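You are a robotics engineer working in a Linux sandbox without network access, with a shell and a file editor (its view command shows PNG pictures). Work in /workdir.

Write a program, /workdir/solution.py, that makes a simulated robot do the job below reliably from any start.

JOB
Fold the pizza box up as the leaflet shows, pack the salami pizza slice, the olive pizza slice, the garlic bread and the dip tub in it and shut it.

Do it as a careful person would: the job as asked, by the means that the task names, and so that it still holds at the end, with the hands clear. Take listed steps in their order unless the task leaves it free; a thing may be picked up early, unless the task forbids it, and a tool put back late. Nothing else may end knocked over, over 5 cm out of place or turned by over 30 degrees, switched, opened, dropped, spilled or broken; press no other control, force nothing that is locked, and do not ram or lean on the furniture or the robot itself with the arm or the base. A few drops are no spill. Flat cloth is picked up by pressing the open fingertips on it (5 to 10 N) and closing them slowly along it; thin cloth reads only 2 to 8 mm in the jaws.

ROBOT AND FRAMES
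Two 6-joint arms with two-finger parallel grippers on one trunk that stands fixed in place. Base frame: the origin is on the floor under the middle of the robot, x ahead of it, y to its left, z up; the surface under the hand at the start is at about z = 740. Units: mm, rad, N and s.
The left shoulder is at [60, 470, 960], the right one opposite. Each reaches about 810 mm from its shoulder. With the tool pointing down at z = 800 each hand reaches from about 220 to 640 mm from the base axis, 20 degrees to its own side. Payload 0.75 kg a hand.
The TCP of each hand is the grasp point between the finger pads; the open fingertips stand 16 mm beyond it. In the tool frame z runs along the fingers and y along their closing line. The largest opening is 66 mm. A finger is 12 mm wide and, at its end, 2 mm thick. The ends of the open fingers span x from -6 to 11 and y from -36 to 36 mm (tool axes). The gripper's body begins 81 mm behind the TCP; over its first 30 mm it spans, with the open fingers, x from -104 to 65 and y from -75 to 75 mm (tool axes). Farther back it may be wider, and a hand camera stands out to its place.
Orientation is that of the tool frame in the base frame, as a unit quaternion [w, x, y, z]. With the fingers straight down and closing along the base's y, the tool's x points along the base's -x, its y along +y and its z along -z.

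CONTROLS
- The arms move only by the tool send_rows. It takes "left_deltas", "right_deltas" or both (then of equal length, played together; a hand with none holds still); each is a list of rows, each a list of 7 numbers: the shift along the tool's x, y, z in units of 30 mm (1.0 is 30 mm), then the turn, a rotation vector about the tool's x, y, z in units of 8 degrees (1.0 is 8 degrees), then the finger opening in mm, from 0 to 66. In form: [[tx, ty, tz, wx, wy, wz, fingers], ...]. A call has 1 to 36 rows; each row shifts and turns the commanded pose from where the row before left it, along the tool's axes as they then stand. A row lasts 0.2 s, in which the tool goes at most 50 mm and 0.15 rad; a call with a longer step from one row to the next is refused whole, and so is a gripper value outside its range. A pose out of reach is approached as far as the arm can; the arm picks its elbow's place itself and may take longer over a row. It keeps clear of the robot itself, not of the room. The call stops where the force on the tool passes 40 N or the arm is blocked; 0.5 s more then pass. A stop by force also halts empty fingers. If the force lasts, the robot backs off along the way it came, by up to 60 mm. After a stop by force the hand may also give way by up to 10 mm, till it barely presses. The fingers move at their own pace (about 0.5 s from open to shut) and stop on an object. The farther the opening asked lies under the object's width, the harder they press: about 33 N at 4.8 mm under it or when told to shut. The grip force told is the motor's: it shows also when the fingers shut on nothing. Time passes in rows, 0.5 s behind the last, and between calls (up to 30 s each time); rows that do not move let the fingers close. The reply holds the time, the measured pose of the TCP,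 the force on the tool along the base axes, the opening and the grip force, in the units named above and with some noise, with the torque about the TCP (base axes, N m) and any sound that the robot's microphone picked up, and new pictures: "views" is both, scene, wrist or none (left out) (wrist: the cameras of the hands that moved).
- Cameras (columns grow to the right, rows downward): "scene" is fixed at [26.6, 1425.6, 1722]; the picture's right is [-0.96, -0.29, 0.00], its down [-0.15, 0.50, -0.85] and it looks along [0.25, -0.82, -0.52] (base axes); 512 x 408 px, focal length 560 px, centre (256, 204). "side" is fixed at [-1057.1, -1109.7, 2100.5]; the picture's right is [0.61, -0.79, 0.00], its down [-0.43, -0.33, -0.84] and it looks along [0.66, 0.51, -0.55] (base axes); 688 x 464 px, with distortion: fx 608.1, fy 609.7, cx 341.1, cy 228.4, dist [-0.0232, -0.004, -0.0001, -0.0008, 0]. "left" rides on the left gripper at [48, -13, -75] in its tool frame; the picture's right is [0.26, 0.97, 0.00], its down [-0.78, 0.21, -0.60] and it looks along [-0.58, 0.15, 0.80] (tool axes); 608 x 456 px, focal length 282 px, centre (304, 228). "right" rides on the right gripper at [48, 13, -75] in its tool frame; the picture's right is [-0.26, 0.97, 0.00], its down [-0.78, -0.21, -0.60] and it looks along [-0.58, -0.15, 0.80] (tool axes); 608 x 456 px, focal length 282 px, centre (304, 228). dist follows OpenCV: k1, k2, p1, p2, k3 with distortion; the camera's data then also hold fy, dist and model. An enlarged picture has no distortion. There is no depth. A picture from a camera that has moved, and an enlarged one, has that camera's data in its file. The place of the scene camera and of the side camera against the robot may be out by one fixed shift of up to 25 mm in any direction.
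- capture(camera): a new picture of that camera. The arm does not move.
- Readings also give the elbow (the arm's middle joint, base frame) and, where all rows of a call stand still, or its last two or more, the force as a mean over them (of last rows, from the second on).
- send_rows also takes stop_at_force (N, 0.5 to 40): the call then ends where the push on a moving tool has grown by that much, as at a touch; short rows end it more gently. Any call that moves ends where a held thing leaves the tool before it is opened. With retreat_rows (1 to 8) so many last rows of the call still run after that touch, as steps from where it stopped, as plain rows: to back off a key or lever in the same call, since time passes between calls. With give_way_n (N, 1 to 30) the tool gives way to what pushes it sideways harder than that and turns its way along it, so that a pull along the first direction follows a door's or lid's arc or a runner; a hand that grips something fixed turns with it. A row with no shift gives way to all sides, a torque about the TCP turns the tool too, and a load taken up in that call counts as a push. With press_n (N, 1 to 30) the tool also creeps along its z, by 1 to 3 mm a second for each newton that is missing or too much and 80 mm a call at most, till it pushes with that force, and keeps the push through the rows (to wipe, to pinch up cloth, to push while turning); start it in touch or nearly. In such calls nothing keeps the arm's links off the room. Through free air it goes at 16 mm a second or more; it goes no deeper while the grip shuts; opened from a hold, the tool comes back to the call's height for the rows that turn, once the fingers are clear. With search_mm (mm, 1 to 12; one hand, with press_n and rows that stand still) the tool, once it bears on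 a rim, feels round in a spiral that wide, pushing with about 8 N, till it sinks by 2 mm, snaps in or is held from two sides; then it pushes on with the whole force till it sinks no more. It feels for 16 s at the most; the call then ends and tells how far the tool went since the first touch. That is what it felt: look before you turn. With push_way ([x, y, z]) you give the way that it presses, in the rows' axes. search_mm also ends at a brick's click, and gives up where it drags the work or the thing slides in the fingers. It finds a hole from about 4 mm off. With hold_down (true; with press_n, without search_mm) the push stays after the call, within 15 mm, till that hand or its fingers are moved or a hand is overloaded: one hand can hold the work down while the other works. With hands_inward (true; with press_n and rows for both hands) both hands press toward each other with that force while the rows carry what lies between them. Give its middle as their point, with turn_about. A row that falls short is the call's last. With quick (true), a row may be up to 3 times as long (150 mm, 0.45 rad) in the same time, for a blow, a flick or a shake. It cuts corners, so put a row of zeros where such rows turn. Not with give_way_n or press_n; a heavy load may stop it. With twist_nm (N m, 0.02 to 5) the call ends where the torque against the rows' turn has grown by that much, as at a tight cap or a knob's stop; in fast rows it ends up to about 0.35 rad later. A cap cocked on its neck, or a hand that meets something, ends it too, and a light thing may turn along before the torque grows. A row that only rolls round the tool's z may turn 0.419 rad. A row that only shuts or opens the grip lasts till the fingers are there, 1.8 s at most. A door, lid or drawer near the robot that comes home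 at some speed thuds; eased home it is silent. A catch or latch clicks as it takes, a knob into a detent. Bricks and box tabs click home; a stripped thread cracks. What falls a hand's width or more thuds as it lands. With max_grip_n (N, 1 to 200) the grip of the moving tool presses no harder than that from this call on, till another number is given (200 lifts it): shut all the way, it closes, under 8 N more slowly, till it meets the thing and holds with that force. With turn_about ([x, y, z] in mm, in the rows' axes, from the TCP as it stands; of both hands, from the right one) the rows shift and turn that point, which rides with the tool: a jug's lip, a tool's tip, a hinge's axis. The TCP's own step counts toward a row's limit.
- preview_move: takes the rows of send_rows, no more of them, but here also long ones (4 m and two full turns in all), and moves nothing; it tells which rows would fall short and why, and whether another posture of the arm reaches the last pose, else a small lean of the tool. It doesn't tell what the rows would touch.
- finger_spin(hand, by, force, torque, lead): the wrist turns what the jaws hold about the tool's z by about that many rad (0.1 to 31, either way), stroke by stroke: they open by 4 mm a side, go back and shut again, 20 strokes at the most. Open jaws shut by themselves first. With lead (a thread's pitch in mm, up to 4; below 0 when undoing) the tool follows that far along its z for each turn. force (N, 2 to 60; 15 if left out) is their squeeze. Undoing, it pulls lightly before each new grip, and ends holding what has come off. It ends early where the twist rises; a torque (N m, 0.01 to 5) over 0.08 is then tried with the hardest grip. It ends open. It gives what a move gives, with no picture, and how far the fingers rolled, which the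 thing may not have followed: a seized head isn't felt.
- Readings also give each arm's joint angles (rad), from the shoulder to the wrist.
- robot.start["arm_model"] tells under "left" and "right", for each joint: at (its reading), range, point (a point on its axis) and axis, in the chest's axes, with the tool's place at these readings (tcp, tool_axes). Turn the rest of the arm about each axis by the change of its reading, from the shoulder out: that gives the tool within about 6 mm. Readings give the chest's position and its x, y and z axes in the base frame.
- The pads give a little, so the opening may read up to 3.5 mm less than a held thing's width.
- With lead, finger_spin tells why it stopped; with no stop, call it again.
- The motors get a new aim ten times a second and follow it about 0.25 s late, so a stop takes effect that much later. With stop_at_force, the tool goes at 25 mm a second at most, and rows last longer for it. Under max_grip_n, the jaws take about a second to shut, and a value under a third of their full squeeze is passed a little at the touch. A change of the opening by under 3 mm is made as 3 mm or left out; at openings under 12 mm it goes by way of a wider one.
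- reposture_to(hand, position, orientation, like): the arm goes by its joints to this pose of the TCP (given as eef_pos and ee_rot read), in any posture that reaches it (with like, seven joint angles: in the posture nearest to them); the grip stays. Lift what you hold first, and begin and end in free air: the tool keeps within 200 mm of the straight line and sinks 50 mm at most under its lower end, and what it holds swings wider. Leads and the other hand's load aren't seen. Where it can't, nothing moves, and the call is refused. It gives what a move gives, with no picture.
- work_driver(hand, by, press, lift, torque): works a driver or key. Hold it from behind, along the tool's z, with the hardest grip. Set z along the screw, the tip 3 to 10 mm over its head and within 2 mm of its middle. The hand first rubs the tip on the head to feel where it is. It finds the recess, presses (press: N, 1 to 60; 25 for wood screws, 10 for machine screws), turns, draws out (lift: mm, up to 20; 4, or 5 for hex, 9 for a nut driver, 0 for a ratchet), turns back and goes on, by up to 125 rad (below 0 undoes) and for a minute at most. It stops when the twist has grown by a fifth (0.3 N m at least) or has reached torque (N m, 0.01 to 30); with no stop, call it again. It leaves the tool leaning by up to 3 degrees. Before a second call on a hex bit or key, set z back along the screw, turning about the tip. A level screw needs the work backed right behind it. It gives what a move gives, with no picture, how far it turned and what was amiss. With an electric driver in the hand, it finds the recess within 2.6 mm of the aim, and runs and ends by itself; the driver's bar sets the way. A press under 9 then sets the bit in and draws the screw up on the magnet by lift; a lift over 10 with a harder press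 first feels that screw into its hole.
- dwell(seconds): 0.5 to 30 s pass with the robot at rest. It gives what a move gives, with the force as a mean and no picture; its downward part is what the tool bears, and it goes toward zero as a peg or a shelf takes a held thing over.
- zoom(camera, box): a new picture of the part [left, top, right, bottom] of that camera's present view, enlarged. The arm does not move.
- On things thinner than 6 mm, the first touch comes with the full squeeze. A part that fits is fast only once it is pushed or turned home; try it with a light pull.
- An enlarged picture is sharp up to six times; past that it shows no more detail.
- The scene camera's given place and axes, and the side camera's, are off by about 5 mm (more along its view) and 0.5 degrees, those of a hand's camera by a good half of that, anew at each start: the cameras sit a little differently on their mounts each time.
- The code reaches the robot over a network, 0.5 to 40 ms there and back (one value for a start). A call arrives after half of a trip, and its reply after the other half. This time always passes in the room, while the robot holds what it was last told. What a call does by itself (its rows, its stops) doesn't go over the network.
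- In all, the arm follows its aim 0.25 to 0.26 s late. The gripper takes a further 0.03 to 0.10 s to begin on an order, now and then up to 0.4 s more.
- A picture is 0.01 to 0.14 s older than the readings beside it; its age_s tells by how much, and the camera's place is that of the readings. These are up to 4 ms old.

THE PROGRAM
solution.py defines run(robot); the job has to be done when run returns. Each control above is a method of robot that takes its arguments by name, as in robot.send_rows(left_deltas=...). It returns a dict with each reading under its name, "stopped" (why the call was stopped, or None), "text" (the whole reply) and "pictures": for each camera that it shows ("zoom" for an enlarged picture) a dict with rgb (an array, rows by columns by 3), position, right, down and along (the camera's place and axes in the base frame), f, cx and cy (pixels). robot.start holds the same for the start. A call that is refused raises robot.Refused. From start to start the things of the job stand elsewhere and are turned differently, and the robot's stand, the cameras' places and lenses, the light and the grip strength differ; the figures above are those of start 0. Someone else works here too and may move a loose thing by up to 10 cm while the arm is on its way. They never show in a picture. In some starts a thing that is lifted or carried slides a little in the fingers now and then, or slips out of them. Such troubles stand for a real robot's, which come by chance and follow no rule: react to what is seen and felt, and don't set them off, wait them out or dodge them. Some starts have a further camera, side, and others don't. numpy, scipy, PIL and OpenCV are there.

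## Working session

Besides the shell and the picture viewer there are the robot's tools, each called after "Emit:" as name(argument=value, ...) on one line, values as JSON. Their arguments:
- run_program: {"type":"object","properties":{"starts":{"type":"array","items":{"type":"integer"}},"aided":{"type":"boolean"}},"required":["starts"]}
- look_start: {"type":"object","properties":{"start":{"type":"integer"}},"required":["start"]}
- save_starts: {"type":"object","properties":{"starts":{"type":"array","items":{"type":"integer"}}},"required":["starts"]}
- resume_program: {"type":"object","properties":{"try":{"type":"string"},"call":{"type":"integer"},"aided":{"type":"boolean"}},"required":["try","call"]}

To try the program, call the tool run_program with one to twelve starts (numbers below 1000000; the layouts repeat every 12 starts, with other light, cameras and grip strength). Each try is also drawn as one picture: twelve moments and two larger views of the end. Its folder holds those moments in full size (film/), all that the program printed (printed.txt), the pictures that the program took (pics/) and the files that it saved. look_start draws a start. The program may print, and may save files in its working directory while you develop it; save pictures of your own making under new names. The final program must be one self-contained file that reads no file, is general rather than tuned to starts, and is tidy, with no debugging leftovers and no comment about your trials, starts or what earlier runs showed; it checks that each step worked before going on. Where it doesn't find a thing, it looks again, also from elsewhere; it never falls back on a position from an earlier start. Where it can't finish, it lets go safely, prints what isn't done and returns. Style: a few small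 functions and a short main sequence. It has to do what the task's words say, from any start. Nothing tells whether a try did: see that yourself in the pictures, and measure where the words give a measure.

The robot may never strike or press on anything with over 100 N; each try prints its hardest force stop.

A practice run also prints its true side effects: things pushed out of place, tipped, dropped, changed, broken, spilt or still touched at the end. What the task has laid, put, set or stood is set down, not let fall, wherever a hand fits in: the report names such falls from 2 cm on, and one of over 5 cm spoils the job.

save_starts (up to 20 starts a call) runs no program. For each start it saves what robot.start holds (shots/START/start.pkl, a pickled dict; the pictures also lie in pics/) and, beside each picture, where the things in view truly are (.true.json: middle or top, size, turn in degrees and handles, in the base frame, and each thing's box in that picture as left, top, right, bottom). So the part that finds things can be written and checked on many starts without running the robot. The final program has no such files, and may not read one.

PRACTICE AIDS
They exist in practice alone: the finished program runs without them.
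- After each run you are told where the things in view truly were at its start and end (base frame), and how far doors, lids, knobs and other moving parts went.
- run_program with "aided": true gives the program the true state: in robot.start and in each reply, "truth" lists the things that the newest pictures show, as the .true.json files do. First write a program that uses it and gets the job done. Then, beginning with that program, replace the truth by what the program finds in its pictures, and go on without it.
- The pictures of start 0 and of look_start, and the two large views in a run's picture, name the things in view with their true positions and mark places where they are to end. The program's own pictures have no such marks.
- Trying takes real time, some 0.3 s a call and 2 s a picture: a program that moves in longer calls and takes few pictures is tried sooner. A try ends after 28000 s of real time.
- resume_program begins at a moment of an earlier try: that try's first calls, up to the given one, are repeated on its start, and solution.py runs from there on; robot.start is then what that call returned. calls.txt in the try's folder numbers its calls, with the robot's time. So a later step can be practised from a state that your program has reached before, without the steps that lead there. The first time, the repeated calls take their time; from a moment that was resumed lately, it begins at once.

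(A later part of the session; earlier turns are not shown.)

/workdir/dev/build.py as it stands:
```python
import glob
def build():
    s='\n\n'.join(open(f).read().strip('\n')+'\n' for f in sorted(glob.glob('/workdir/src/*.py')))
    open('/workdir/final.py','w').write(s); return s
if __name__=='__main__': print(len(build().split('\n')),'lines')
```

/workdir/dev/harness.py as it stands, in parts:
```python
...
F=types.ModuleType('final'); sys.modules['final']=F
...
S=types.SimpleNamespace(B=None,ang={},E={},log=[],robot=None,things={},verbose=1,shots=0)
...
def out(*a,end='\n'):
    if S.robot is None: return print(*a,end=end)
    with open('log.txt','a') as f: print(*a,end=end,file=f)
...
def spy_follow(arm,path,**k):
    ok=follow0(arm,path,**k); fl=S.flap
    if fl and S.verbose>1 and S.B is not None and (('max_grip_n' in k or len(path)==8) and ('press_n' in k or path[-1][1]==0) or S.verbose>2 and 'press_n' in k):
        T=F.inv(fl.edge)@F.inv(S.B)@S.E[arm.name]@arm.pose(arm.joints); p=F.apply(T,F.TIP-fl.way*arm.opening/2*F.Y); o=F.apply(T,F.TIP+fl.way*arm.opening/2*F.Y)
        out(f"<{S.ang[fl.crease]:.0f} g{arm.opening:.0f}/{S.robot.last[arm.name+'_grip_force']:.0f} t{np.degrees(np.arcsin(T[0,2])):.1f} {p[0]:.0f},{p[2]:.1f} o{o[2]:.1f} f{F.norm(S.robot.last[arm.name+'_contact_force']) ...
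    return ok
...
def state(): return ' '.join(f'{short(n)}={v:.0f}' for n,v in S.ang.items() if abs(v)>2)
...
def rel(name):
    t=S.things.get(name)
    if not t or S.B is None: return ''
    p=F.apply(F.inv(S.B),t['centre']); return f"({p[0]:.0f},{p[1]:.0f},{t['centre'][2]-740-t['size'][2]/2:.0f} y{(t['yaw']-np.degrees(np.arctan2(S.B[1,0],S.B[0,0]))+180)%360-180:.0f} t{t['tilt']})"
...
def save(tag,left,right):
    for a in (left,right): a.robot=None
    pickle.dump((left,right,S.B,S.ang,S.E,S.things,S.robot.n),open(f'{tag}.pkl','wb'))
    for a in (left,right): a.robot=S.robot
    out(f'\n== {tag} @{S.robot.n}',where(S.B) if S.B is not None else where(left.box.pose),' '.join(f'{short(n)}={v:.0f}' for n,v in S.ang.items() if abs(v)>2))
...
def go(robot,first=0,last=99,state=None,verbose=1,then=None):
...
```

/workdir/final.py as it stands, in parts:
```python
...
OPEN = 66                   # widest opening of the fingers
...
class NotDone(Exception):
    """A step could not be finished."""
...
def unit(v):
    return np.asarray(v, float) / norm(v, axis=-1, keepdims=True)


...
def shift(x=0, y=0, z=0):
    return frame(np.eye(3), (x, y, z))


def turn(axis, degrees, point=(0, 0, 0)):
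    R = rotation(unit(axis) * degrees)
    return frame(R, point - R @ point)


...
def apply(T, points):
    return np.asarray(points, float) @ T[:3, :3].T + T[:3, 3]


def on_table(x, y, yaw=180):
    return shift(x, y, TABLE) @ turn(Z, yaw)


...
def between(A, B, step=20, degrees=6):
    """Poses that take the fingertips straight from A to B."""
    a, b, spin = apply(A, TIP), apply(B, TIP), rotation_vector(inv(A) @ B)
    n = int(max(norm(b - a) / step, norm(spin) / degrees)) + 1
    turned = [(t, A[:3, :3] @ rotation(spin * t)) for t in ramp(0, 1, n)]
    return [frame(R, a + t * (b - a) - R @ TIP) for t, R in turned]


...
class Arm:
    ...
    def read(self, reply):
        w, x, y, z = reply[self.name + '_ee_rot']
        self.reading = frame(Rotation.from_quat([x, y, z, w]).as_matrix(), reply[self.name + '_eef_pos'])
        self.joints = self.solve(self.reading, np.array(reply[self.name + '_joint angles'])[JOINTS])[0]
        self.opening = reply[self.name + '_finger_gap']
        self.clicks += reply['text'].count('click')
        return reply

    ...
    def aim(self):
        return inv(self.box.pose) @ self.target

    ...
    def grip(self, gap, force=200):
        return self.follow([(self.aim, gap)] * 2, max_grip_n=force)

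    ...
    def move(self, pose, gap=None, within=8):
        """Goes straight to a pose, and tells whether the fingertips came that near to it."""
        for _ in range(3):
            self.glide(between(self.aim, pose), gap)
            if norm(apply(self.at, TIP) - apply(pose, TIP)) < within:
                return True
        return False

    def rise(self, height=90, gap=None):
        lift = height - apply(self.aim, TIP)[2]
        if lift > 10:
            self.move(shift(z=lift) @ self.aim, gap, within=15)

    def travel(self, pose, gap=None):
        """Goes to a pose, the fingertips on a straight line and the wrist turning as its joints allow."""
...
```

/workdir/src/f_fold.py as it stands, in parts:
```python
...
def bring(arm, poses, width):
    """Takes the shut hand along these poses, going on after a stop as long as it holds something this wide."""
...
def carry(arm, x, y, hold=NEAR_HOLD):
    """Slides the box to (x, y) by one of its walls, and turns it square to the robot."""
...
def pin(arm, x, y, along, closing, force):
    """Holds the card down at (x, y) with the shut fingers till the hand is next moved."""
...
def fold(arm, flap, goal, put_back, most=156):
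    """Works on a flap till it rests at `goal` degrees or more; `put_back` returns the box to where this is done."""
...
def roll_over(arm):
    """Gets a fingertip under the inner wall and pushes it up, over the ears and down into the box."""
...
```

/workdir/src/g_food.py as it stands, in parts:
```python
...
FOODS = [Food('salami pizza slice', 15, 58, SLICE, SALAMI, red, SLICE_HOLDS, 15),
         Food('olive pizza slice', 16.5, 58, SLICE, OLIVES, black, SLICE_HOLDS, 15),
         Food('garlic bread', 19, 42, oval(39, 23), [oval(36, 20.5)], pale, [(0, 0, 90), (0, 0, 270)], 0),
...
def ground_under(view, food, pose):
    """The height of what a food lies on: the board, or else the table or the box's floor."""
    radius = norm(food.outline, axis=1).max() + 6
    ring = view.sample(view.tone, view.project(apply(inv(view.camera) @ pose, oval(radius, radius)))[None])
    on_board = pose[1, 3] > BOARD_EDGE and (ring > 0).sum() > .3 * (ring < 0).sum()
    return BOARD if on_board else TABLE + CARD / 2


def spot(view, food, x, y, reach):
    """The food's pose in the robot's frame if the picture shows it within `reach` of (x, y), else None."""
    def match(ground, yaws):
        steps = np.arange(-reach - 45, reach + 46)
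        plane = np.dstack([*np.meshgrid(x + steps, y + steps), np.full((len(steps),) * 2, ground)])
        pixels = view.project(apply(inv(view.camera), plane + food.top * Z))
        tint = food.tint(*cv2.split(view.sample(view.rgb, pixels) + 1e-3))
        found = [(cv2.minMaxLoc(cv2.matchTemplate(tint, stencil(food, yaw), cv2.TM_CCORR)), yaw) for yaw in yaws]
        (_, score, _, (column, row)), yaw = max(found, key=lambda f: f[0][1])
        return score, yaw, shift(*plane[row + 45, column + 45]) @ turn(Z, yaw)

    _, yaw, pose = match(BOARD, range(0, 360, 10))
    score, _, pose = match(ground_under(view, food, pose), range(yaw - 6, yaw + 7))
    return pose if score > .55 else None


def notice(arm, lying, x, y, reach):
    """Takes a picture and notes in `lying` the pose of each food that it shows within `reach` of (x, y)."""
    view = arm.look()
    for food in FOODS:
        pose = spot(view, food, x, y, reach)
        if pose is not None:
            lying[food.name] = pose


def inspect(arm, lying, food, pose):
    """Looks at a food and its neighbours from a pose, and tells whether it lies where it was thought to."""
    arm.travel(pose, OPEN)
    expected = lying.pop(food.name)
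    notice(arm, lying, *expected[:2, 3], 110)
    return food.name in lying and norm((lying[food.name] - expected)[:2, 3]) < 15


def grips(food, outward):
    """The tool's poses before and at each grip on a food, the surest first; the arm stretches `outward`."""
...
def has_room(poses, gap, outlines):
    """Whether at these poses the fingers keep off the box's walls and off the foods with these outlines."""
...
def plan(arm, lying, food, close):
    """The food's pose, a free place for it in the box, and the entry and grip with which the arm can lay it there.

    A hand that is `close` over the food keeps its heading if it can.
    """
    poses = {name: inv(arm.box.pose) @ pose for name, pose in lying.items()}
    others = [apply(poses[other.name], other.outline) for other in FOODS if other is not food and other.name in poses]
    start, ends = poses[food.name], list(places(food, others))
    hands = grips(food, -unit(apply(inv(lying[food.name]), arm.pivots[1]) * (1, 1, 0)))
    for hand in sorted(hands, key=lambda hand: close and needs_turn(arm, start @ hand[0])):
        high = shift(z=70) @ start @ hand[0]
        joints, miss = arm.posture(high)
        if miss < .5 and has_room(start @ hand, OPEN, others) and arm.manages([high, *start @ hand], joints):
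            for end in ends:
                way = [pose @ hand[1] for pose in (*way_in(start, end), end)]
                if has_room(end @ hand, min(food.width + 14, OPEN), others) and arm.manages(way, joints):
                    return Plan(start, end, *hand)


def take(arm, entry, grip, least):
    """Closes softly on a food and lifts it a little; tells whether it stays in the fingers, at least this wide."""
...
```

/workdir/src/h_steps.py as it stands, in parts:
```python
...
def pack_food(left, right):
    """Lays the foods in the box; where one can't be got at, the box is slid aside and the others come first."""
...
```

```bash
cd /workdir && python3 - <<'E'
p='src/g_food.py'; s=open(p).read()
s=s.replace('''def spot(view, food, x, y, reach):
    """The food's pose in the robot's frame if the picture shows it within `reach` of (x, y), else None."""
''','''def spot(view, food, x, y, reach, others):
    """The food's pose in the robot's frame if the picture shows it within `reach` of (x, y), else None.

    Where it overlaps one of the `others`, it may have fallen onto it: its size in the picture tells how high it lies.
    """
''')
s=s.replace('''    score, _, pose = match(ground_under(view, food, pose), range(yaw - 6, yaw + 7))
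''','''    overlaps = any(norm((other - pose)[:2, 3]) < 60 for other in others)
    grounds = ground_under(view, food, pose) + np.array((0, 9, 18) if overlaps else (0,))
    score, _, pose = max((match(ground, range(yaw - 6, yaw + 7)) for ground in grounds), key=lambda f: f[0])
''')
s=s.replace('''        pose = spot(view, food, x, y, reach)
''','''        pose = spot(view, food, x, y, reach, [lying[name] for name in lying if name != food.name])
''')
s=s.replace('''    hands = grips(food,''','''    beside = [outline for outline in others if outline[:, 2].mean() > start[2, 3] - 14]
    hands = grips(food,''')
s=s.replace("has_room(start @ hand, OPEN, others)","has_room(start @ hand, OPEN, beside)")
open(p,'w').write(s)
p='dev/harness.py'; s=open(p).read()
s=s.replace('''out(f"<{S.ang[fl.crease]:.0f} g''','''out(f"<{S.ang[fl.crease]:.0f}{'+%.0f'%S.ang['inner wall'] if fl.crease=='wall top' else ''} g''')
open(p,'w').write(s)
E
cat > dev/stack.py <<'E'
from harness import *
import harness
def stack(left,right,offset):
    left.box.pose=F.on_table(345,30); S.B=S.E['left']@left.box.pose; harness.boxframe=lambda r,B:B
    def hover(arm,pose,*a,**k): arm.rise(80); arm.travel(pose,66)
    F.hover=hover; F.carry=lambda *a:out('carry',end=' ')
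    packed=F.is_packed; F.is_packed=lambda box,lying,food: 'slice' not in food.name or packed(box,lying,food)
    put=F.put_in; first=[True]
    def put_in(arm,lying,food,way):
        if not first[0]: return put(arm,lying,food,way)
        first[0]=False; start,end,entry,grip=way
        t=S.things['olive pizza slice']['centre']; o=F.apply(F.inv(S.B),t)
        d=F.unit((o-start[:3,3])*(1,1,0)); over=F.turn(F.Z,offset[2],start[:3,3])@start; over[:3,3]=o+d*offset[0]+np.cross(F.Z,d)*offset[1]; over[2,3]=40
        F.take(arm,start@entry,start@grip,40); F.bring(arm,[p@grip for p in F.between(F.shift(z=30)@start,over,15)],8)
        arm.grip(66); arm.move(arm.aim@F.inv(grip)@entry); lying[food.name]=arm.pose(arm.joints)@F.inv(grip); arm.rise(75)
        F.inspect(arm,lying,food,F.shift(z=10)@arm.aim); out('\nDROPPED',rel(food.name),rel('olive pizza slice'))
        n=[0]; app=F.approach
        def approach(*a):
            n[0]+=1
            if n[0]>6: raise F.NotDone('enough')
            return app(*a)
        F.approach=approach
    F.put_in=put_in
    F.pack_food(left,right)
def front(left,right):
    F.fold(right,F.WALL_TOP,24,lambda:F.carry(right,365,-178)); out(state()); save('wt',left,right)
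    F.carry(right,385,-75); F.pin(right,0,0,(0,-.8,-1),-F.Y,14); save('pin',left,right)
    F.roll_over(left); save('rolled',left,right)
E
cat > solution.py <<'E'
import sys; sys.path.insert(0,'/workdir/dev')
from stack import *
def run(robot):
    x=round([t for t in robot.start['truth'] if t['name']=='pizza box'][0]['centre'][0])
    if x==416: return go(robot,0,2,None,verbose=2,then=front)
    offset={435:(0,0,-20),447:(-20,0,10),350:(15,15,-10),399:(-30,10,0),358:(0,-25,20),426:(-10,-10,-15)}[x]
    go(robot,0,0,None,verbose=2,then=lambda l,r:stack(l,r,offset))
E
python3 dev/build.py; python3 -c "import solution"
```

```text
1346 lines
```

Emit:
run_program(starts=[113,112,114,115,116,118,120], aided=true)

```text
start 113: the program ran to its end; ended at 966 s after 627 calls; force stops 1, the hardest at 40 N; side effects: pizza box is still touched; pizza box front is still touched; pizza box inner is still touched; picture: runs/116_start113/film.png
truly, at the start (base frame, mm): pizza box middle [416.0, -127.0, 741.0], turned 154.0 degrees; salami pizza slice middle [603.0, 388.0, 762.0], turned -139.0 degrees; pizza box inside top [416.0, -129.0, 743.0], turned 154.0 degrees; olive pizza slice middle [539.0, 317.0, 762.0], turned 36.0 degrees; garlic bread middle [461.0, 268.0, 761.0], turned 134.0 degrees; dip tub middle [399.0, 220.0, 763.0], turned 128.0 degrees; pizza box right side middle [308.0, -75.0, 741.0], turned to 0.0 degrees (shut 90.0, open 0.0); pizza box right front ear middle [364.0, 40.0, 741.0], turned to -0.0 degrees (shut 90.0, open 0.0); pizza box front wall middle [472.0, -14.0, 741.0], turned to -0.0 degrees (shut 90.0, open 0.0); pizza box wall top middle [484.0, 10.0, 741.0], turned to -0.0 degrees (shut 90.0, open 0.0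); pizza box inner wall middle [495.0, 34.0, 741.0], turned to 0.0 degrees (shut 90.0, open 0.0); pizza box right back ear middle [253.0, -187.0, 741.0], turned to 0.0 degrees (shut 90.0, open 0.0); pizza box back wall middle [361.0, -241.0, 741.0], turned to -0.0 degrees (shut 90.0, open 0.0); pizza box left side middle [525.0, -180.0, 741.0], turned to 0.0 degrees (shut 90.0, open 0.0); pizza board middle [511.0, 306.0, 746.0], turned 128.0 degrees; pizza box left front ear middle [581.0, -66.0, 741.0], turned to -0.0 degrees (shut 90.0, open 0.0)
truly, at the end (base frame, mm): pizza box middle [395.0, -85.0, 741.0], turned 177.0 degrees; salami pizza slice middle [603.0, 388.0, 762.0], turned -139.0 degrees; pizza box inside top [395.0, -86.0, 743.0], turned 177.0 degrees; olive pizza slice middle [539.0, 317.0, 762.0], turned 36.0 degrees; garlic bread middle [461.0, 268.0, 761.0], turned 134.0 degrees; dip tub middle [399.0, 220.0, 763.0], turned 128.0 degrees; pizza box wall top middle [401.0, 13.0, 789.0], turned to 97.5 degrees (shut 90.0, open 0.0); pizza box front wall middle [401.0, 17.0, 766.0], turned to 90.5 degrees (shut 90.0, open 0.0); pizza box inner wall middle [400.0, 0.0, 767.0], turned to 58.7 degrees (shut 90.0, open 0.0); pizza box left front ear middle [467.0, 9.0, 765.0], turned to 91.4 degrees (shut 90.0, open 0.0); pizza box right front ear middle [333.0, 17.0, 765.0], turned to 91.0 degrees (shut 90.0, open 0.0); pizza box left side middle [491.0, -90.0, 766.0], turned to 91.4 degrees (shut 90.0, open 0.0); pizza box right side middle [299.0, -79.0, 766.0], turned to 90.3 degrees (shut 90.0, open 0.0); pizza box left back ear middle [459.0, -189.0, 765.0], turned to 83.9 degrees (shut 90.0, open 0.0); pizza box right back ear middle [320.0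, -181.0, 765.0], turned to 85.3 degrees (shut 90.0, open 0.0); pizza box back wall middle [388.0, -210.0, 741.0], turned to 0.1 degrees (shut 90.0, open 0.0)
truly, parts that move: pizza box right side turns from 90 (shut) to 0 (open) degrees: 0 at the start, 0 to 146.1 on the way, 90.3 at the end; pizza box right front ear turns from 90 (shut) to 0 (open) degrees: -0 at the start, -23.1 to 149.1 on the way, 91 at the end; pizza box front wall turns from 90 (shut) to 0 (open) degrees: -0 at the start, -3.8 to 90.6 on the way, 90.5 at the end; pizza box wall top turns from 90 (shut) to 0 (open) degrees: -0 at the start, -0.2 to 98.1 on the way, 97.5 at the end; pizza box inner wall turns from 90 (shut) to 0 (open) degrees: 0 at the start, -1 to 58.7 on the way, 58.7 at the end; pizza box right back ear turns from 90 (shut) to 0 (open) degrees: 0 at the start, -23.5 to 149.5 on the way, 85.3 at the end; pizza box back wall turns from 90 (shut) to 0 (open) degrees: -0 at the start, -2.2 to 0.8 on the way, 0.1 at the end; pizza box left side turns from 90 (shut) to 0 (open) degrees: 0 at the start, 0 to 145 on the way, 91.4 at the end
DONE
913s

start 112: the program ran to its end; ended at 680 s after 260 calls; force stops 0; side effects: none; picture: runs/116_start112/film.png
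truly, at the start (base frame, mm): pizza box middle [435.0, -149.0, 741.0], turned 158.0 degrees; salami pizza slice middle [653.0, 363.0, 762.0], turned -145.0 degrees; pizza box inside top [435.0, -150.0, 743.0], turned 158.0 degrees; olive pizza slice middle [583.0, 298.0, 762.0], turned 30.0 degrees; garlic bread middle [500.0, 257.0, 761.0], turned 128.0 degrees; dip tub middle [434.0, 215.0, 763.0], turned 122.0 degrees; pizza box right side middle [323.0, -104.0, 741.0], turned to 0.0 degrees (shut 90.0, open 0.0); pizza box right front ear middle [371.0, 14.0, 741.0], turned to -0.0 degrees (shut 90.0, open 0.0); pizza box front wall middle [482.0, -32.0, 741.0], turned to -0.0 degrees (shut 90.0, open 0.0); pizza box wall top middle [492.0, -7.0, 741.0], turned to -0.0 degrees (shut 90.0, open 0.0); pizza box inner wall middle [502.0, 18.0, 741.0], turned to 0.0 degrees (shut 90.0, open 0.0); pizza board middle [554.0, 290.0, 746.0], turned 122.0 degrees; pizza box right back ear middle [277.0, -220.0, 741.0], turned to 0.0 degrees (shut 90.0, open 0.0); pizza box back wall middle [388.0, -265.0, 741.0], turned to -0.0 degrees (shut 90.0, open 0.0); pizza box left side middle [547.0, -194.0, 741.0], turned to 0.0 degrees (shut 90.0, open 0.0); pizza box left front ear middle [595.0, -75.0, 741.0], turned to -0.0 degrees (shut 90.0, open 0.0)
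truly, at the end (base frame, mm): pizza box middle [384.0, -133.0, 742.0], turned 161.0 degrees; salami pizza slice middle [584.0, 298.0, 780.0], turned -165.0 degrees; pizza box inside top [383.0, -135.0, 743.0], turned 161.0 degrees; olive pizza slice middle [581.0, 298.0, 762.0], turned 30.0 degrees; garlic bread middle [499.0, 257.0, 761.0], turned 128.0 degrees; dip tub middle [433.0, 215.0, 763.0], turned 122.0 degrees; pizza box right front ear middle [313.0, 27.0, 742.0], turned to 0.0 degrees (shut 90.0, open 0.0); pizza box inner wall middle [444.0, 37.0, 742.0], turned to -0.0 degrees (shut 90.0, open 0.0); pizza box wall top middle [435.0, 12.0, 742.0], turned to -0.0 degrees (shut 90.0, open 0.0); pizza box front wall middle [426.0, -14.0, 742.0], turned to 0.1 degrees (shut 90.0, open 0.0); pizza box left lid wing middle [406.0, -405.0, 741.0], turned to 0.0 degrees (shut 90.0, open 0.0); pizza box lid middle [302.0, -365.0, 741.0], turned to 0.0 degrees (shut 90.0, open 0.0); pizza box lid flap middle [263.0, -475.0, 741.0], turned to 0.0 degrees (shut 90.0, open 0.0); pizza box right side middle [270.0, -93.0, 742.0], turned to 0.1 degrees (shut 90.0, open 0.0); pizza board middle [552.0, 290.0, 746.0], turned 122.0 degrees; pizza box left back ear middle [456.0, -291.0, 742.0], turned to 0.0 degrees (shut 90.0, open 0.0)
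truly, parts that move: pizza box right side turns from 90 (shut) to 0 (open) degrees: 0 at the start, 0 to 0.1 on the way, 0.1 at the end; pizza box right front ear turns from 90 (shut) to 0 (open) degrees: -0 at the start, -0 to -0 on the way, 0 at the end; pizza box front wall turns from 90 (shut) to 0 (open) degrees: -0 at the start, -0 to 0.2 on the way, 0.1 at the end; pizza box wall top turns from 90 (shut) to 0 (open) degrees: -0 at the start, -0 to -0 on the way, -0 at the end; pizza box inner wall turns from 90 (shut) to 0 (open) degrees: 0 at the start, 0 to 0 on the way, -0 at the end; pizza box right back ear turns from 90 (shut) to 0 (open) degrees: 0 at the start, 0 to 0.1 on the way, 0.1 at the end; pizza box back wall turns from 90 (shut) to 0 (open) degrees: -0 at the start, -0 to -0 on the way, -0 at the end; pizza box left side turns from 90 (shut) to 0 (open) degrees: 0 at the start, 0 to 0 on the way, 0 at the end
NOT DONE 260 enough
970s

start 114: the program ran to its end; ended at 388 s after 197 calls; force stops 0; side effects: none; picture: runs/116_start114/film.png
truly, at the start (base frame, mm): pizza box middle [447.0, -327.0, 741.0], turned -173.0 degrees; salami pizza slice middle [643.0, 251.0, 762.0], turned 166.0 degrees; pizza box inside top [448.0, -328.0, 743.0], turned -173.0 degrees; olive pizza slice middle [548.0, 261.0, 762.0], turned -19.0 degrees; garlic bread middle [463.0, 297.0, 761.0], turned 79.0 degrees; dip tub middle [388.0, 320.0, 763.0], turned 73.0 degrees; pizza board middle [523.0, 278.0, 746.0], turned 73.0 degrees; pizza box right front ear middle [311.0, -216.0, 741.0], turned to -0.0 degrees (shut 90.0, open 0.0); pizza box inner wall middle [424.0, -148.0, 741.0], turned to 0.0 degrees (shut 90.0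, open 0.0); pizza box wall top middle [428.0, -175.0, 741.0], turned to -0.0 degrees (shut 90.0, open 0.0); pizza box front wall middle [431.0, -202.0, 741.0], turned to -0.0 degrees (shut 90.0, open 0.0); pizza box right side middle [328.0, -342.0, 741.0], turned to 0.0 degrees (shut 90.0, open 0.0); pizza box left front ear middle [550.0, -185.0, 741.0], turned to -0.0 degrees (shut 90.0, open 0.0)
truly, at the end (base frame, mm): pizza box middle [349.0, -154.0, 742.0], turned 180.0 degrees; salami pizza slice middle [295.0, 82.0, 751.0], turned -136.0 degrees; pizza box inside top [349.0, -156.0, 743.0], turned 180.0 degrees; olive pizza slice middle [381.0, 83.0, 751.0], turned -132.0 degrees; garlic bread middle [462.0, 297.0, 761.0], turned 79.0 degrees; dip tub middle [388.0, 320.0, 763.0], turned 73.0 degrees; pizza box inner wall middle [350.0, 26.0, 742.0], turned to -0.0 degrees (shut 90.0, open 0.0); pizza box wall top middle [350.0, -1.0, 742.0], turned to -0.0 degrees (shut 90.0, open 0.0); pizza box front wall middle [350.0, -28.0, 742.0], turned to -0.1 degrees (shut 90.0, open 0.0); pizza board middle [523.0, 279.0, 746.0], turned 73.0 degrees; pizza box lid middle [348.0, -400.0, 741.0], turned to 0.0 degrees (shut 90.0, open 0.0); pizza box right front ear middle [229.0, -26.0, 742.0], turned to -0.0 degrees (shut 90.0, open 0.0); pizza box left front ear middle [470.0, -27.0, 742.0], turned to 0.1 degrees (shut 90.0, open 0.0); pizza box lid flap middle [348.0, -516.0, 742.0], turned to 0.3 degrees (shut 90.0, open 0.0); pizza box left lid wing middle [459.0, -404.0, 742.0], turned to 0.6 degrees (shut 90.0, open 0.0); pizza box right lid wing middle [237.0, -403.0, 742.0], turned to 0.2 degrees (shut 90.0, open 0.0)
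truly, parts that move: pizza box right front ear turns from 90 (shut) to 0 (open) degrees: -0 at the start, -0.1 to -0 on the way, -0 at the end; pizza box inner wall turns from 90 (shut) to 0 (open) degrees: 0 at the start, 0 to 0 on the way, -0 at the end; pizza box wall top turns from 90 (shut) to 0 (open) degrees: -0 at the start, -0 to -0 on the way, -0 at the end; pizza box front wall turns from 90 (shut) to 0 (open) degrees: -0 at the start, -0.1 to 0.1 on the way, -0.1 at the end; pizza box right side turns from 90 (shut) to 0 (open) degrees: 0 at the start, 0 to 0.1 on the way, 0.1 at the end; pizza box left front ear turns from 90 (shut) to 0 (open) degrees: -0 at the start, -0 to 0.1 on the way, 0.1 at the end; pizza box right back ear turns from 90 (shut) to 0 (open) degrees: 0 at the start, 0 to 0.2 on the way, 0.2 at the end; pizza box left side turns from 90 (shut) to 0 (open) degrees: 0 at the start, 0 to 0.1 on the way, 0.1 at the end
DONE
502s

start 115: the program ran to its end; ended at 471 s after 198 calls; force stops 0; side effects: none; picture: runs/116_start115/film.png
truly, at the start (base frame, mm): pizza box middle [350.0, -73.0, 741.0], turned 171.0 degrees; salami pizza slice middle [418.0, 274.0, 762.0], turned -13.0 degrees; pizza box inside top [350.0, -74.0, 743.0], turned 171.0 degrees; olive pizza slice middle [513.0, 265.0, 762.0], turned 162.0 degrees; garlic bread middle [598.0, 231.0, 761.0], turned -100.0 degrees; dip tub middle [673.0, 209.0, 763.0], turned -106.0 degrees; pizza box right side middle [231.0, -54.0, 741.0], turned to 0.0 degrees (shut 90.0, open 0.0); pizza box right front ear middle [250.0, 72.0, 741.0], turned to -0.0 degrees (shut 90.0, open 0.0); pizza box front wall middle [369.0, 52.0, 741.0],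 turned to -0.0 degrees (shut 90.0, open 0.0); pizza box right back ear middle [212.0, -178.0, 741.0], turned to 0.0 degrees (shut 90.0, open 0.0); pizza box back wall middle [331.0, -197.0, 741.0], turned to -0.0 degrees (shut 90.0, open 0.0); pizza box wall top middle [373.0, 79.0, 741.0], turned to -0.0 degrees (shut 90.0, open 0.0); pizza box inner wall middle [377.0, 105.0, 741.0], turned to 0.0 degrees (shut 90.0, open 0.0); pizza box left side middle [469.0, -91.0, 741.0], turned to 0.0 degrees (shut 90.0, open 0.0); pizza board middle [538.0, 249.0, 746.0], turned -106.0 degrees; pizza box left front ear middle [488.0, 35.0, 741.0], turned to -0.0 degrees (shut 90.0, open 0.0)
truly, at the end (base frame, mm): pizza box middle [373.0, -162.0, 741.0], turned 170.0 degrees; salami pizza slice middle [515.0, 266.0, 780.0], turned -40.0 degrees; pizza box inside top [373.0, -164.0, 743.0], turned 170.0 degrees; olive pizza slice middle [498.0, 260.0, 762.0], turned 165.0 degrees; garlic bread middle [598.0, 231.0, 761.0], turned -100.0 degrees; dip tub middle [673.0, 209.0, 763.0], turned -106.0 degrees; pizza box inner wall middle [405.0, 15.0, 742.0], turned to -0.0 degrees (shut 90.0, open 0.0); pizza box wall top middle [400.0, -11.0, 742.0], turned to 0.0 degrees (shut 90.0, open 0.0); pizza box right front ear middle [277.0, -15.0, 742.0], turned to 0.2 degrees (shut 90.0, open 0.0); pizza board middle [538.0, 249.0, 746.0], turned -106.0 degrees; pizza box front wall middle [395.0, -38.0, 742.0], turned to 0.1 degrees (shut 90.0, open 0.0); pizza box lid middle [330.0, -404.0, 742.0], turned to -0.0 degrees (shut 90.0, open 0.0); pizza box left lid wing middle [439.0, -427.0, 742.0], turned to 0.0 degrees (shut 90.0, open 0.0); pizza box lid flap middle [310.0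, -519.0, 741.0], turned to 0.0 degrees (shut 90.0, open 0.0); pizza box back wall middle [351.0, -286.0, 742.0], turned to 0.0 degrees (shut 90.0, open 0.0); pizza box right lid wing middle [221.0, -388.0, 742.0], turned to 0.0 degrees (shut 90.0, open 0.0)
truly, parts that move: pizza box right side turns from 90 (shut) to 0 (open) degrees: 0 at the start, 0 to 0.4 on the way, 0.4 at the end; pizza box right front ear turns from 90 (shut) to 0 (open) degrees: -0 at the start, -0 to 0.2 on the way, 0.2 at the end; pizza box front wall turns from 90 (shut) to 0 (open) degrees: -0 at the start, -0 to 0.1 on the way, 0.1 at the end; pizza box right back ear turns from 90 (shut) to 0 (open) degrees: 0 at the start, 0 to 0.3 on the way, 0.3 at the end; pizza box back wall turns from 90 (shut) to 0 (open) degrees: -0 at the start, -0 to -0 on the way, 0 at the end; pizza box wall top turns from 90 (shut) to 0 (open) degrees: -0 at the start, -0 to -0 on the way, 0 at the end; pizza box inner wall turns from 90 (shut) to 0 (open) degrees: 0 at the start, 0 to 0 on the way, -0 at the end; pizza box left side turns from 90 (shut) to 0 (open) degrees: 0 at the start, 0 to 0.2 on the way, 0.2 at the end
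NOT DONE 198 enough
696s

start 116: the program ran to its end; ended at 283 s after 153 calls; force stops 0; side effects: none; picture: runs/116_start116/film.png
truly, at the start (base frame, mm): pizza box middle [399.0, -27.0, 741.0], turned -175.0 degrees; salami pizza slice middle [669.0, 290.0, 762.0], turned -174.0 degrees; pizza box inside top [400.0, -28.0, 743.0], turned -175.0 degrees; olive pizza slice middle [577.0, 267.0, 762.0], turned 1.0 degrees; garlic bread middle [485.0, 272.0, 761.0], turned 99.0 degrees; dip tub middle [407.0, 268.0, 763.0], turned 93.0 degrees; pizza box right side middle [279.0, -37.0, 741.0], turned to 0.0 degrees (shut 90.0, open 0.0); pizza box back wall middle [410.0, -152.0, 741.0], turned to -0.0 degrees (shut 90.0, open 0.0); pizza box right back ear middle [290.0, -162.0, 741.0], turned to 0.0 degrees (shut 90.0, open 0.0); pizza box front wall middle [388.0, 99.0, 741.0], turned to -0.0 degrees (shut 90.0, open 0.0); pizza box right front ear middle [268.0, 90.0, 741.0], turned to -0.0 degrees (shut 90.0, open 0.0); pizza box wall top middle [386.0, 126.0, 741.0], turned to 0.0 degrees (shut 90.0, open 0.0); pizza box left side middle [520.0, -16.0, 741.0], turned to 0.0 degrees (shut 90.0, open 0.0); pizza board middle [547.0, 275.0, 746.0], turned 93.0 degrees; pizza box inner wall middle [384.0, 153.0, 741.0], turned to 0.0 degrees (shut 90.0, open 0.0); pizza box left back ear middle [530.0, -141.0, 741.0], turned to 0.0 degrees (shut 90.0, open 0.0)
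truly, at the end (base frame, mm): pizza box middle [369.0, -153.0, 742.0], turned 177.0 degrees; salami pizza slice middle [296.0, 83.0, 751.0], turned -135.0 degrees; pizza box inside top [369.0, -155.0, 743.0], turned 177.0 degrees; olive pizza slice middle [381.0, 83.0, 751.0], turned -134.0 degrees; garlic bread middle [484.0, 273.0, 761.0], turned 99.0 degrees; dip tub middle [406.0, 269.0, 763.0], turned 93.0 degrees; pizza box inner wall middle [379.0, 27.0, 742.0], turned to 0.0 degrees (shut 90.0, open 0.0); pizza box wall top middle [377.0, 0.0, 742.0], turned to 0.0 degrees (shut 90.0, open 0.0); pizza box front wall middle [376.0, -27.0, 742.0], turned to -0.1 degrees (shut 90.0, open 0.0); pizza box right front ear middle [256.0, -19.0, 742.0], turned to 0.0 degrees (shut 90.0, open 0.0); pizza box lid middle [354.0, -399.0, 741.0], turned to -0.0 degrees (shut 90.0, open 0.0); pizza board middle [547.0, 276.0, 746.0], turned 93.0 degrees; pizza box lid flap middle [348.0, -515.0, 742.0], turned to 0.2 degrees (shut 90.0, open 0.0); pizza box left lid wing middle [465.0, -409.0, 742.0], turned to 0.5 degrees (shut 90.0, open 0.0); pizza box left front ear middle [496.0, -33.0, 742.0], turned to 0.0 degrees (shut 90.0, open 0.0); pizza box right lid wing middle [244.0, -396.0, 742.0], turned to 0.2 degrees (shut 90.0, open 0.0)
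truly, parts that move: pizza box right side turns from 90 (shut) to 0 (open) degrees: 0 at the start, 0 to 0.2 on the way, 0.2 at the end; pizza box back wall turns from 90 (shut) to 0 (open) degrees: -0 at the start, -0.2 to 0.1 on the way, 0 at the end; pizza box right back ear turns from 90 (shut) to 0 (open) degrees: 0 at the start, 0 to 0.2 on the way, 0.2 at the end; pizza box front wall turns from 90 (shut) to 0 (open) degrees: -0 at the start, -0.1 to 0.1 on the way, -0.1 at the end; pizza box right front ear turns from 90 (shut) to 0 (open) degrees: -0 at the start, -0 to -0 on the way, 0 at the end; pizza box wall top turns from 90 (shut) to 0 (open) degrees: 0 at the start, 0 to 0 on the way, 0 at the end; pizza box left side turns from 90 (shut) to 0 (open) degrees: 0 at the start, 0 to 0.3 on the way, 0.3 at the end; pizza box inner wall turns from 90 (shut) to 0 (open) degrees: 0 at the start, 0 to 0 on the way, 0 at the end
DONE
309s

start 118: the program ran to its end; ended at 568 s after 272 calls; force stops 0; side effects: olive pizza slice was let fall 3 cm into its place; picture: runs/116_start118/film.png
truly, at the start (base frame, mm): pizza box middle [358.0, -57.0, 741.0], turned -162.0 degrees; salami pizza slice middle [601.0, 338.0, 762.0], turned -172.0 degrees; pizza box inside top [358.0, -59.0, 743.0], turned -162.0 degrees; olive pizza slice middle [509.0, 312.0, 762.0], turned 3.0 degrees; garlic bread middle [417.0, 313.0, 761.0], turned 101.0 degrees; dip tub middle [339.0, 307.0, 763.0], turned 95.0 degrees; pizza box front wall middle [318.0, 62.0, 741.0], turned to -0.0 degrees (shut 90.0, open 0.0); pizza box wall top middle [309.0, 88.0, 741.0], turned to 0.0 degrees (shut 90.0, open 0.0); pizza box left side middle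 [472.0, -19.0, 741.0], turned to 0.0 degrees (shut 90.0, open 0.0); pizza box inner wall middle [301.0, 113.0, 741.0], turned to 0.0 degrees (shut 90.0, open 0.0); pizza box left front ear middle [432.0, 102.0, 741.0], turned to -0.0 degrees (shut 90.0, open 0.0); pizza box right side middle [243.0, -96.0, 741.0], turned to 0.0 degrees (shut 90.0, open 0.0); pizza box right front ear middle [203.0, 25.0, 741.0], turned to -0.0 degrees (shut 90.0, open 0.0); pizza box back wall middle [398.0, -177.0, 741.0], turned to -0.0 degrees (shut 90.0, open 0.0); pizza board middle [479.0, 319.0, 746.0], turned 95.0 degrees; pizza box left back ear middle [512.0, -138.0, 741.0], turned to 0.0 degrees (shut 90.0, open 0.0)
truly, at the end (base frame, mm): pizza box middle [337.0, -149.0, 741.0], turned -178.0 degrees; salami pizza slice middle [292.0, 73.0, 752.0], turned -135.0 degrees; pizza box inside top [337.0, -150.0, 743.0], turned -178.0 degrees; olive pizza slice middle [465.0, 220.0, 755.0], turned -25.0 degrees; garlic bread middle [414.0, 314.0, 761.0], turned 101.0 degrees; dip tub middle [337.0, 307.0, 763.0], turned 95.0 degrees; pizza box inner wall middle [332.0, 31.0, 742.0], turned to -0.0 degrees (shut 90.0, open 0.0); pizza box wall top middle [333.0, 5.0, 742.0], turned to -0.0 degrees (shut 90.0, open 0.0); pizza box front wall middle [334.0, -23.0, 742.0], turned to 0.0 degrees (shut 90.0, open 0.0); pizza box left front ear middle [454.0, -18.0, 742.0], turned to 0.2 degrees (shut 90.0, open 0.0); pizza board middle [477.0, 320.0, 746.0], turned 95.0 degrees; pizza box lid middle [344.0, -395.0, 741.0], turned to -0.0 degrees (shut 90.0, open 0.0); pizza box right front ear middle [213.0, -25.0, 742.0], turned to 0.0 degrees (shut 90.0, open 0.0); pizza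 box lid flap middle [348.0, -511.0, 742.0], turned to 0.2 degrees (shut 90.0, open 0.0); pizza box left lid wing middle [455.0, -395.0, 742.0], turned to 0.6 degrees (shut 90.0, open 0.0); pizza box right lid wing middle [234.0, -401.0, 742.0], turned to 0.3 degrees (shut 90.0, open 0.0)
truly, parts that move: pizza box front wall turns from 90 (shut) to 0 (open) degrees: -0 at the start, -0 to 0.2 on the way, 0 at the end; pizza box wall top turns from 90 (shut) to 0 (open) degrees: 0 at the start, 0 to 0 on the way, -0 at the end; pizza box left side turns from 90 (shut) to 0 (open) degrees: 0 at the start, 0 to 0.1 on the way, 0.1 at the end; pizza box inner wall turns from 90 (shut) to 0 (open) degrees: 0 at the start, 0 to 0 on the way, -0 at the end; pizza box left front ear turns from 90 (shut) to 0 (open) degrees: -0 at the start, -0 to 0.2 on the way, 0.2 at the end; pizza box right side turns from 90 (shut) to 0 (open) degrees: 0 at the start, 0 to 0.2 on the way, 0.2 at the end; pizza box right front ear turns from 90 (shut) to 0 (open) degrees: -0 at the start, -0 to -0 on the way, 0 at the end; pizza box back wall turns from 90 (shut) to 0 (open) degrees: -0 at the start, -0.1 to 0.1 on the way, 0 at the end
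NOT DONE 272 enough
735s

start 120: the program ran to its end; ended at 590 s after 272 calls; force stops 0; side effects: none; picture: runs/116_start120/film.png
truly, at the start (base frame, mm): pizza box middle [426.0, -43.0, 741.0], turned -160.0 degrees; salami pizza slice middle [577.0, 375.0, 762.0], turned -150.0 degrees; pizza box inside top [427.0, -45.0, 743.0], turned -160.0 degrees; olive pizza slice middle [501.0, 317.0, 762.0], turned 25.0 degrees; garlic bread middle [415.0, 284.0, 761.0], turned 123.0 degrees; dip tub middle [346.0, 249.0, 763.0], turned 117.0 degrees; pizza box right side middle [313.0, -85.0, 741.0], turned to 0.0 degrees (shut 90.0, open 0.0); pizza board middle [472.0, 312.0, 746.0], turned 117.0 degrees; pizza box right front ear middle [269.0, 35.0, 741.0], turned to -0.0 degrees (shut 90.0, open 0.0); pizza box front wall middle [383.0, 75.0, 741.0], turned to -0.0 degrees (shut 90.0, open 0.0); pizza box wall top middle [373.0, 100.0, 741.0], turned to 0.0 degrees (shut 90.0, open 0.0); pizza box right back ear middle [357.0, -203.0, 741.0], turned to 0.0 degrees (shut 90.0, open 0.0); pizza box inner wall middle [364.0, 126.0, 741.0], turned to 0.0 degrees (shut 90.0, open 0.0); pizza box back wall middle [470.0, -162.0, 741.0], turned to -0.0 degrees (shut 90.0, open 0.0); pizza box left side middle [540.0, -2.0, 741.0], turned to 0.0 degrees (shut 90.0, open 0.0); pizza box left front ear middle [495.0, 118.0, 741.0], turned to -0.0 degrees (shut 90.0, open 0.0)
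truly, at the end (base frame, mm): pizza box middle [334.0, -147.0, 742.0], turned 177.0 degrees; salami pizza slice middle [463.0, 355.0, 782.0], turned -153.0 degrees; pizza box inside top [334.0, -149.0, 743.0], turned 177.0 degrees; olive pizza slice middle [470.0, 315.0, 762.0], turned 4.0 degrees; garlic bread middle [414.0, 284.0, 761.0], turned 123.0 degrees; dip tub middle [344.0, 249.0, 763.0], turned 117.0 degrees; pizza box inner wall middle [342.0, 33.0, 742.0], turned to 0.0 degrees (shut 90.0, open 0.0); pizza box wall top middle [341.0, 6.0, 741.0], turned to 0.0 degrees (shut 90.0, open 0.0); pizza box front wall middle [340.0, -21.0, 742.0], turned to 0.0 degrees (shut 90.0, open 0.0); pizza box right front ear middle [219.0, -14.0, 742.0], turned to 0.0 degrees (shut 90.0, open 0.0); pizza board middle [470.0, 312.0, 746.0], turned 117.0 degrees; pizza box left front ear middle [460.0, -25.0, 742.0], turned to 0.2 degrees (shut 90.0, open 0.0); pizza box lid middle [323.0, -393.0, 741.0], turned to 0.1 degrees (shut 90.0, open 0.0); pizza box left lid wing middle [434.0, -401.0, 742.0], turned to 0.6 degrees (shut 90.0, open 0.0); pizza box lid flap middle [318.0, -509.0, 742.0], turned to 0.3 degrees (shut 90.0, open 0.0); pizza box right lid wing middle [212.0, -391.0, 742.0], turned to 0.5 degrees (shut 90.0, open 0.0)
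truly, parts that move: pizza box right side turns from 90 (shut) to 0 (open) degrees: 0 at the start, 0 to 0.2 on the way, 0.2 at the end; pizza box right front ear turns from 90 (shut) to 0 (open) degrees: -0 at the start, -0 to -0 on the way, 0 at the end; pizza box front wall turns from 90 (shut) to 0 (open) degrees: -0 at the start, -0 to 0.1 on the way, 0 at the end; pizza box wall top turns from 90 (shut) to 0 (open) degrees: 0 at the start, 0 to 0 on the way, 0 at the end; pizza box right back ear turns from 90 (shut) to 0 (open) degrees: 0 at the start, 0 to 0.2 on the way, 0.2 at the end; pizza box inner wall turns from 90 (shut) to 0 (open) degrees: 0 at the start, 0 to 0 on the way, 0 at the end; pizza box back wall turns from 90 (shut) to 0 (open) degrees: -0 at the start, -0.2 to 0.1 on the way, -0.1 at the end; pizza box left side turns from 90 (shut) to 0 (open) degrees: 0 at the start, 0 to 0.2 on the way, 0.2 at the end
NOT DONE 272 enough
834s
```

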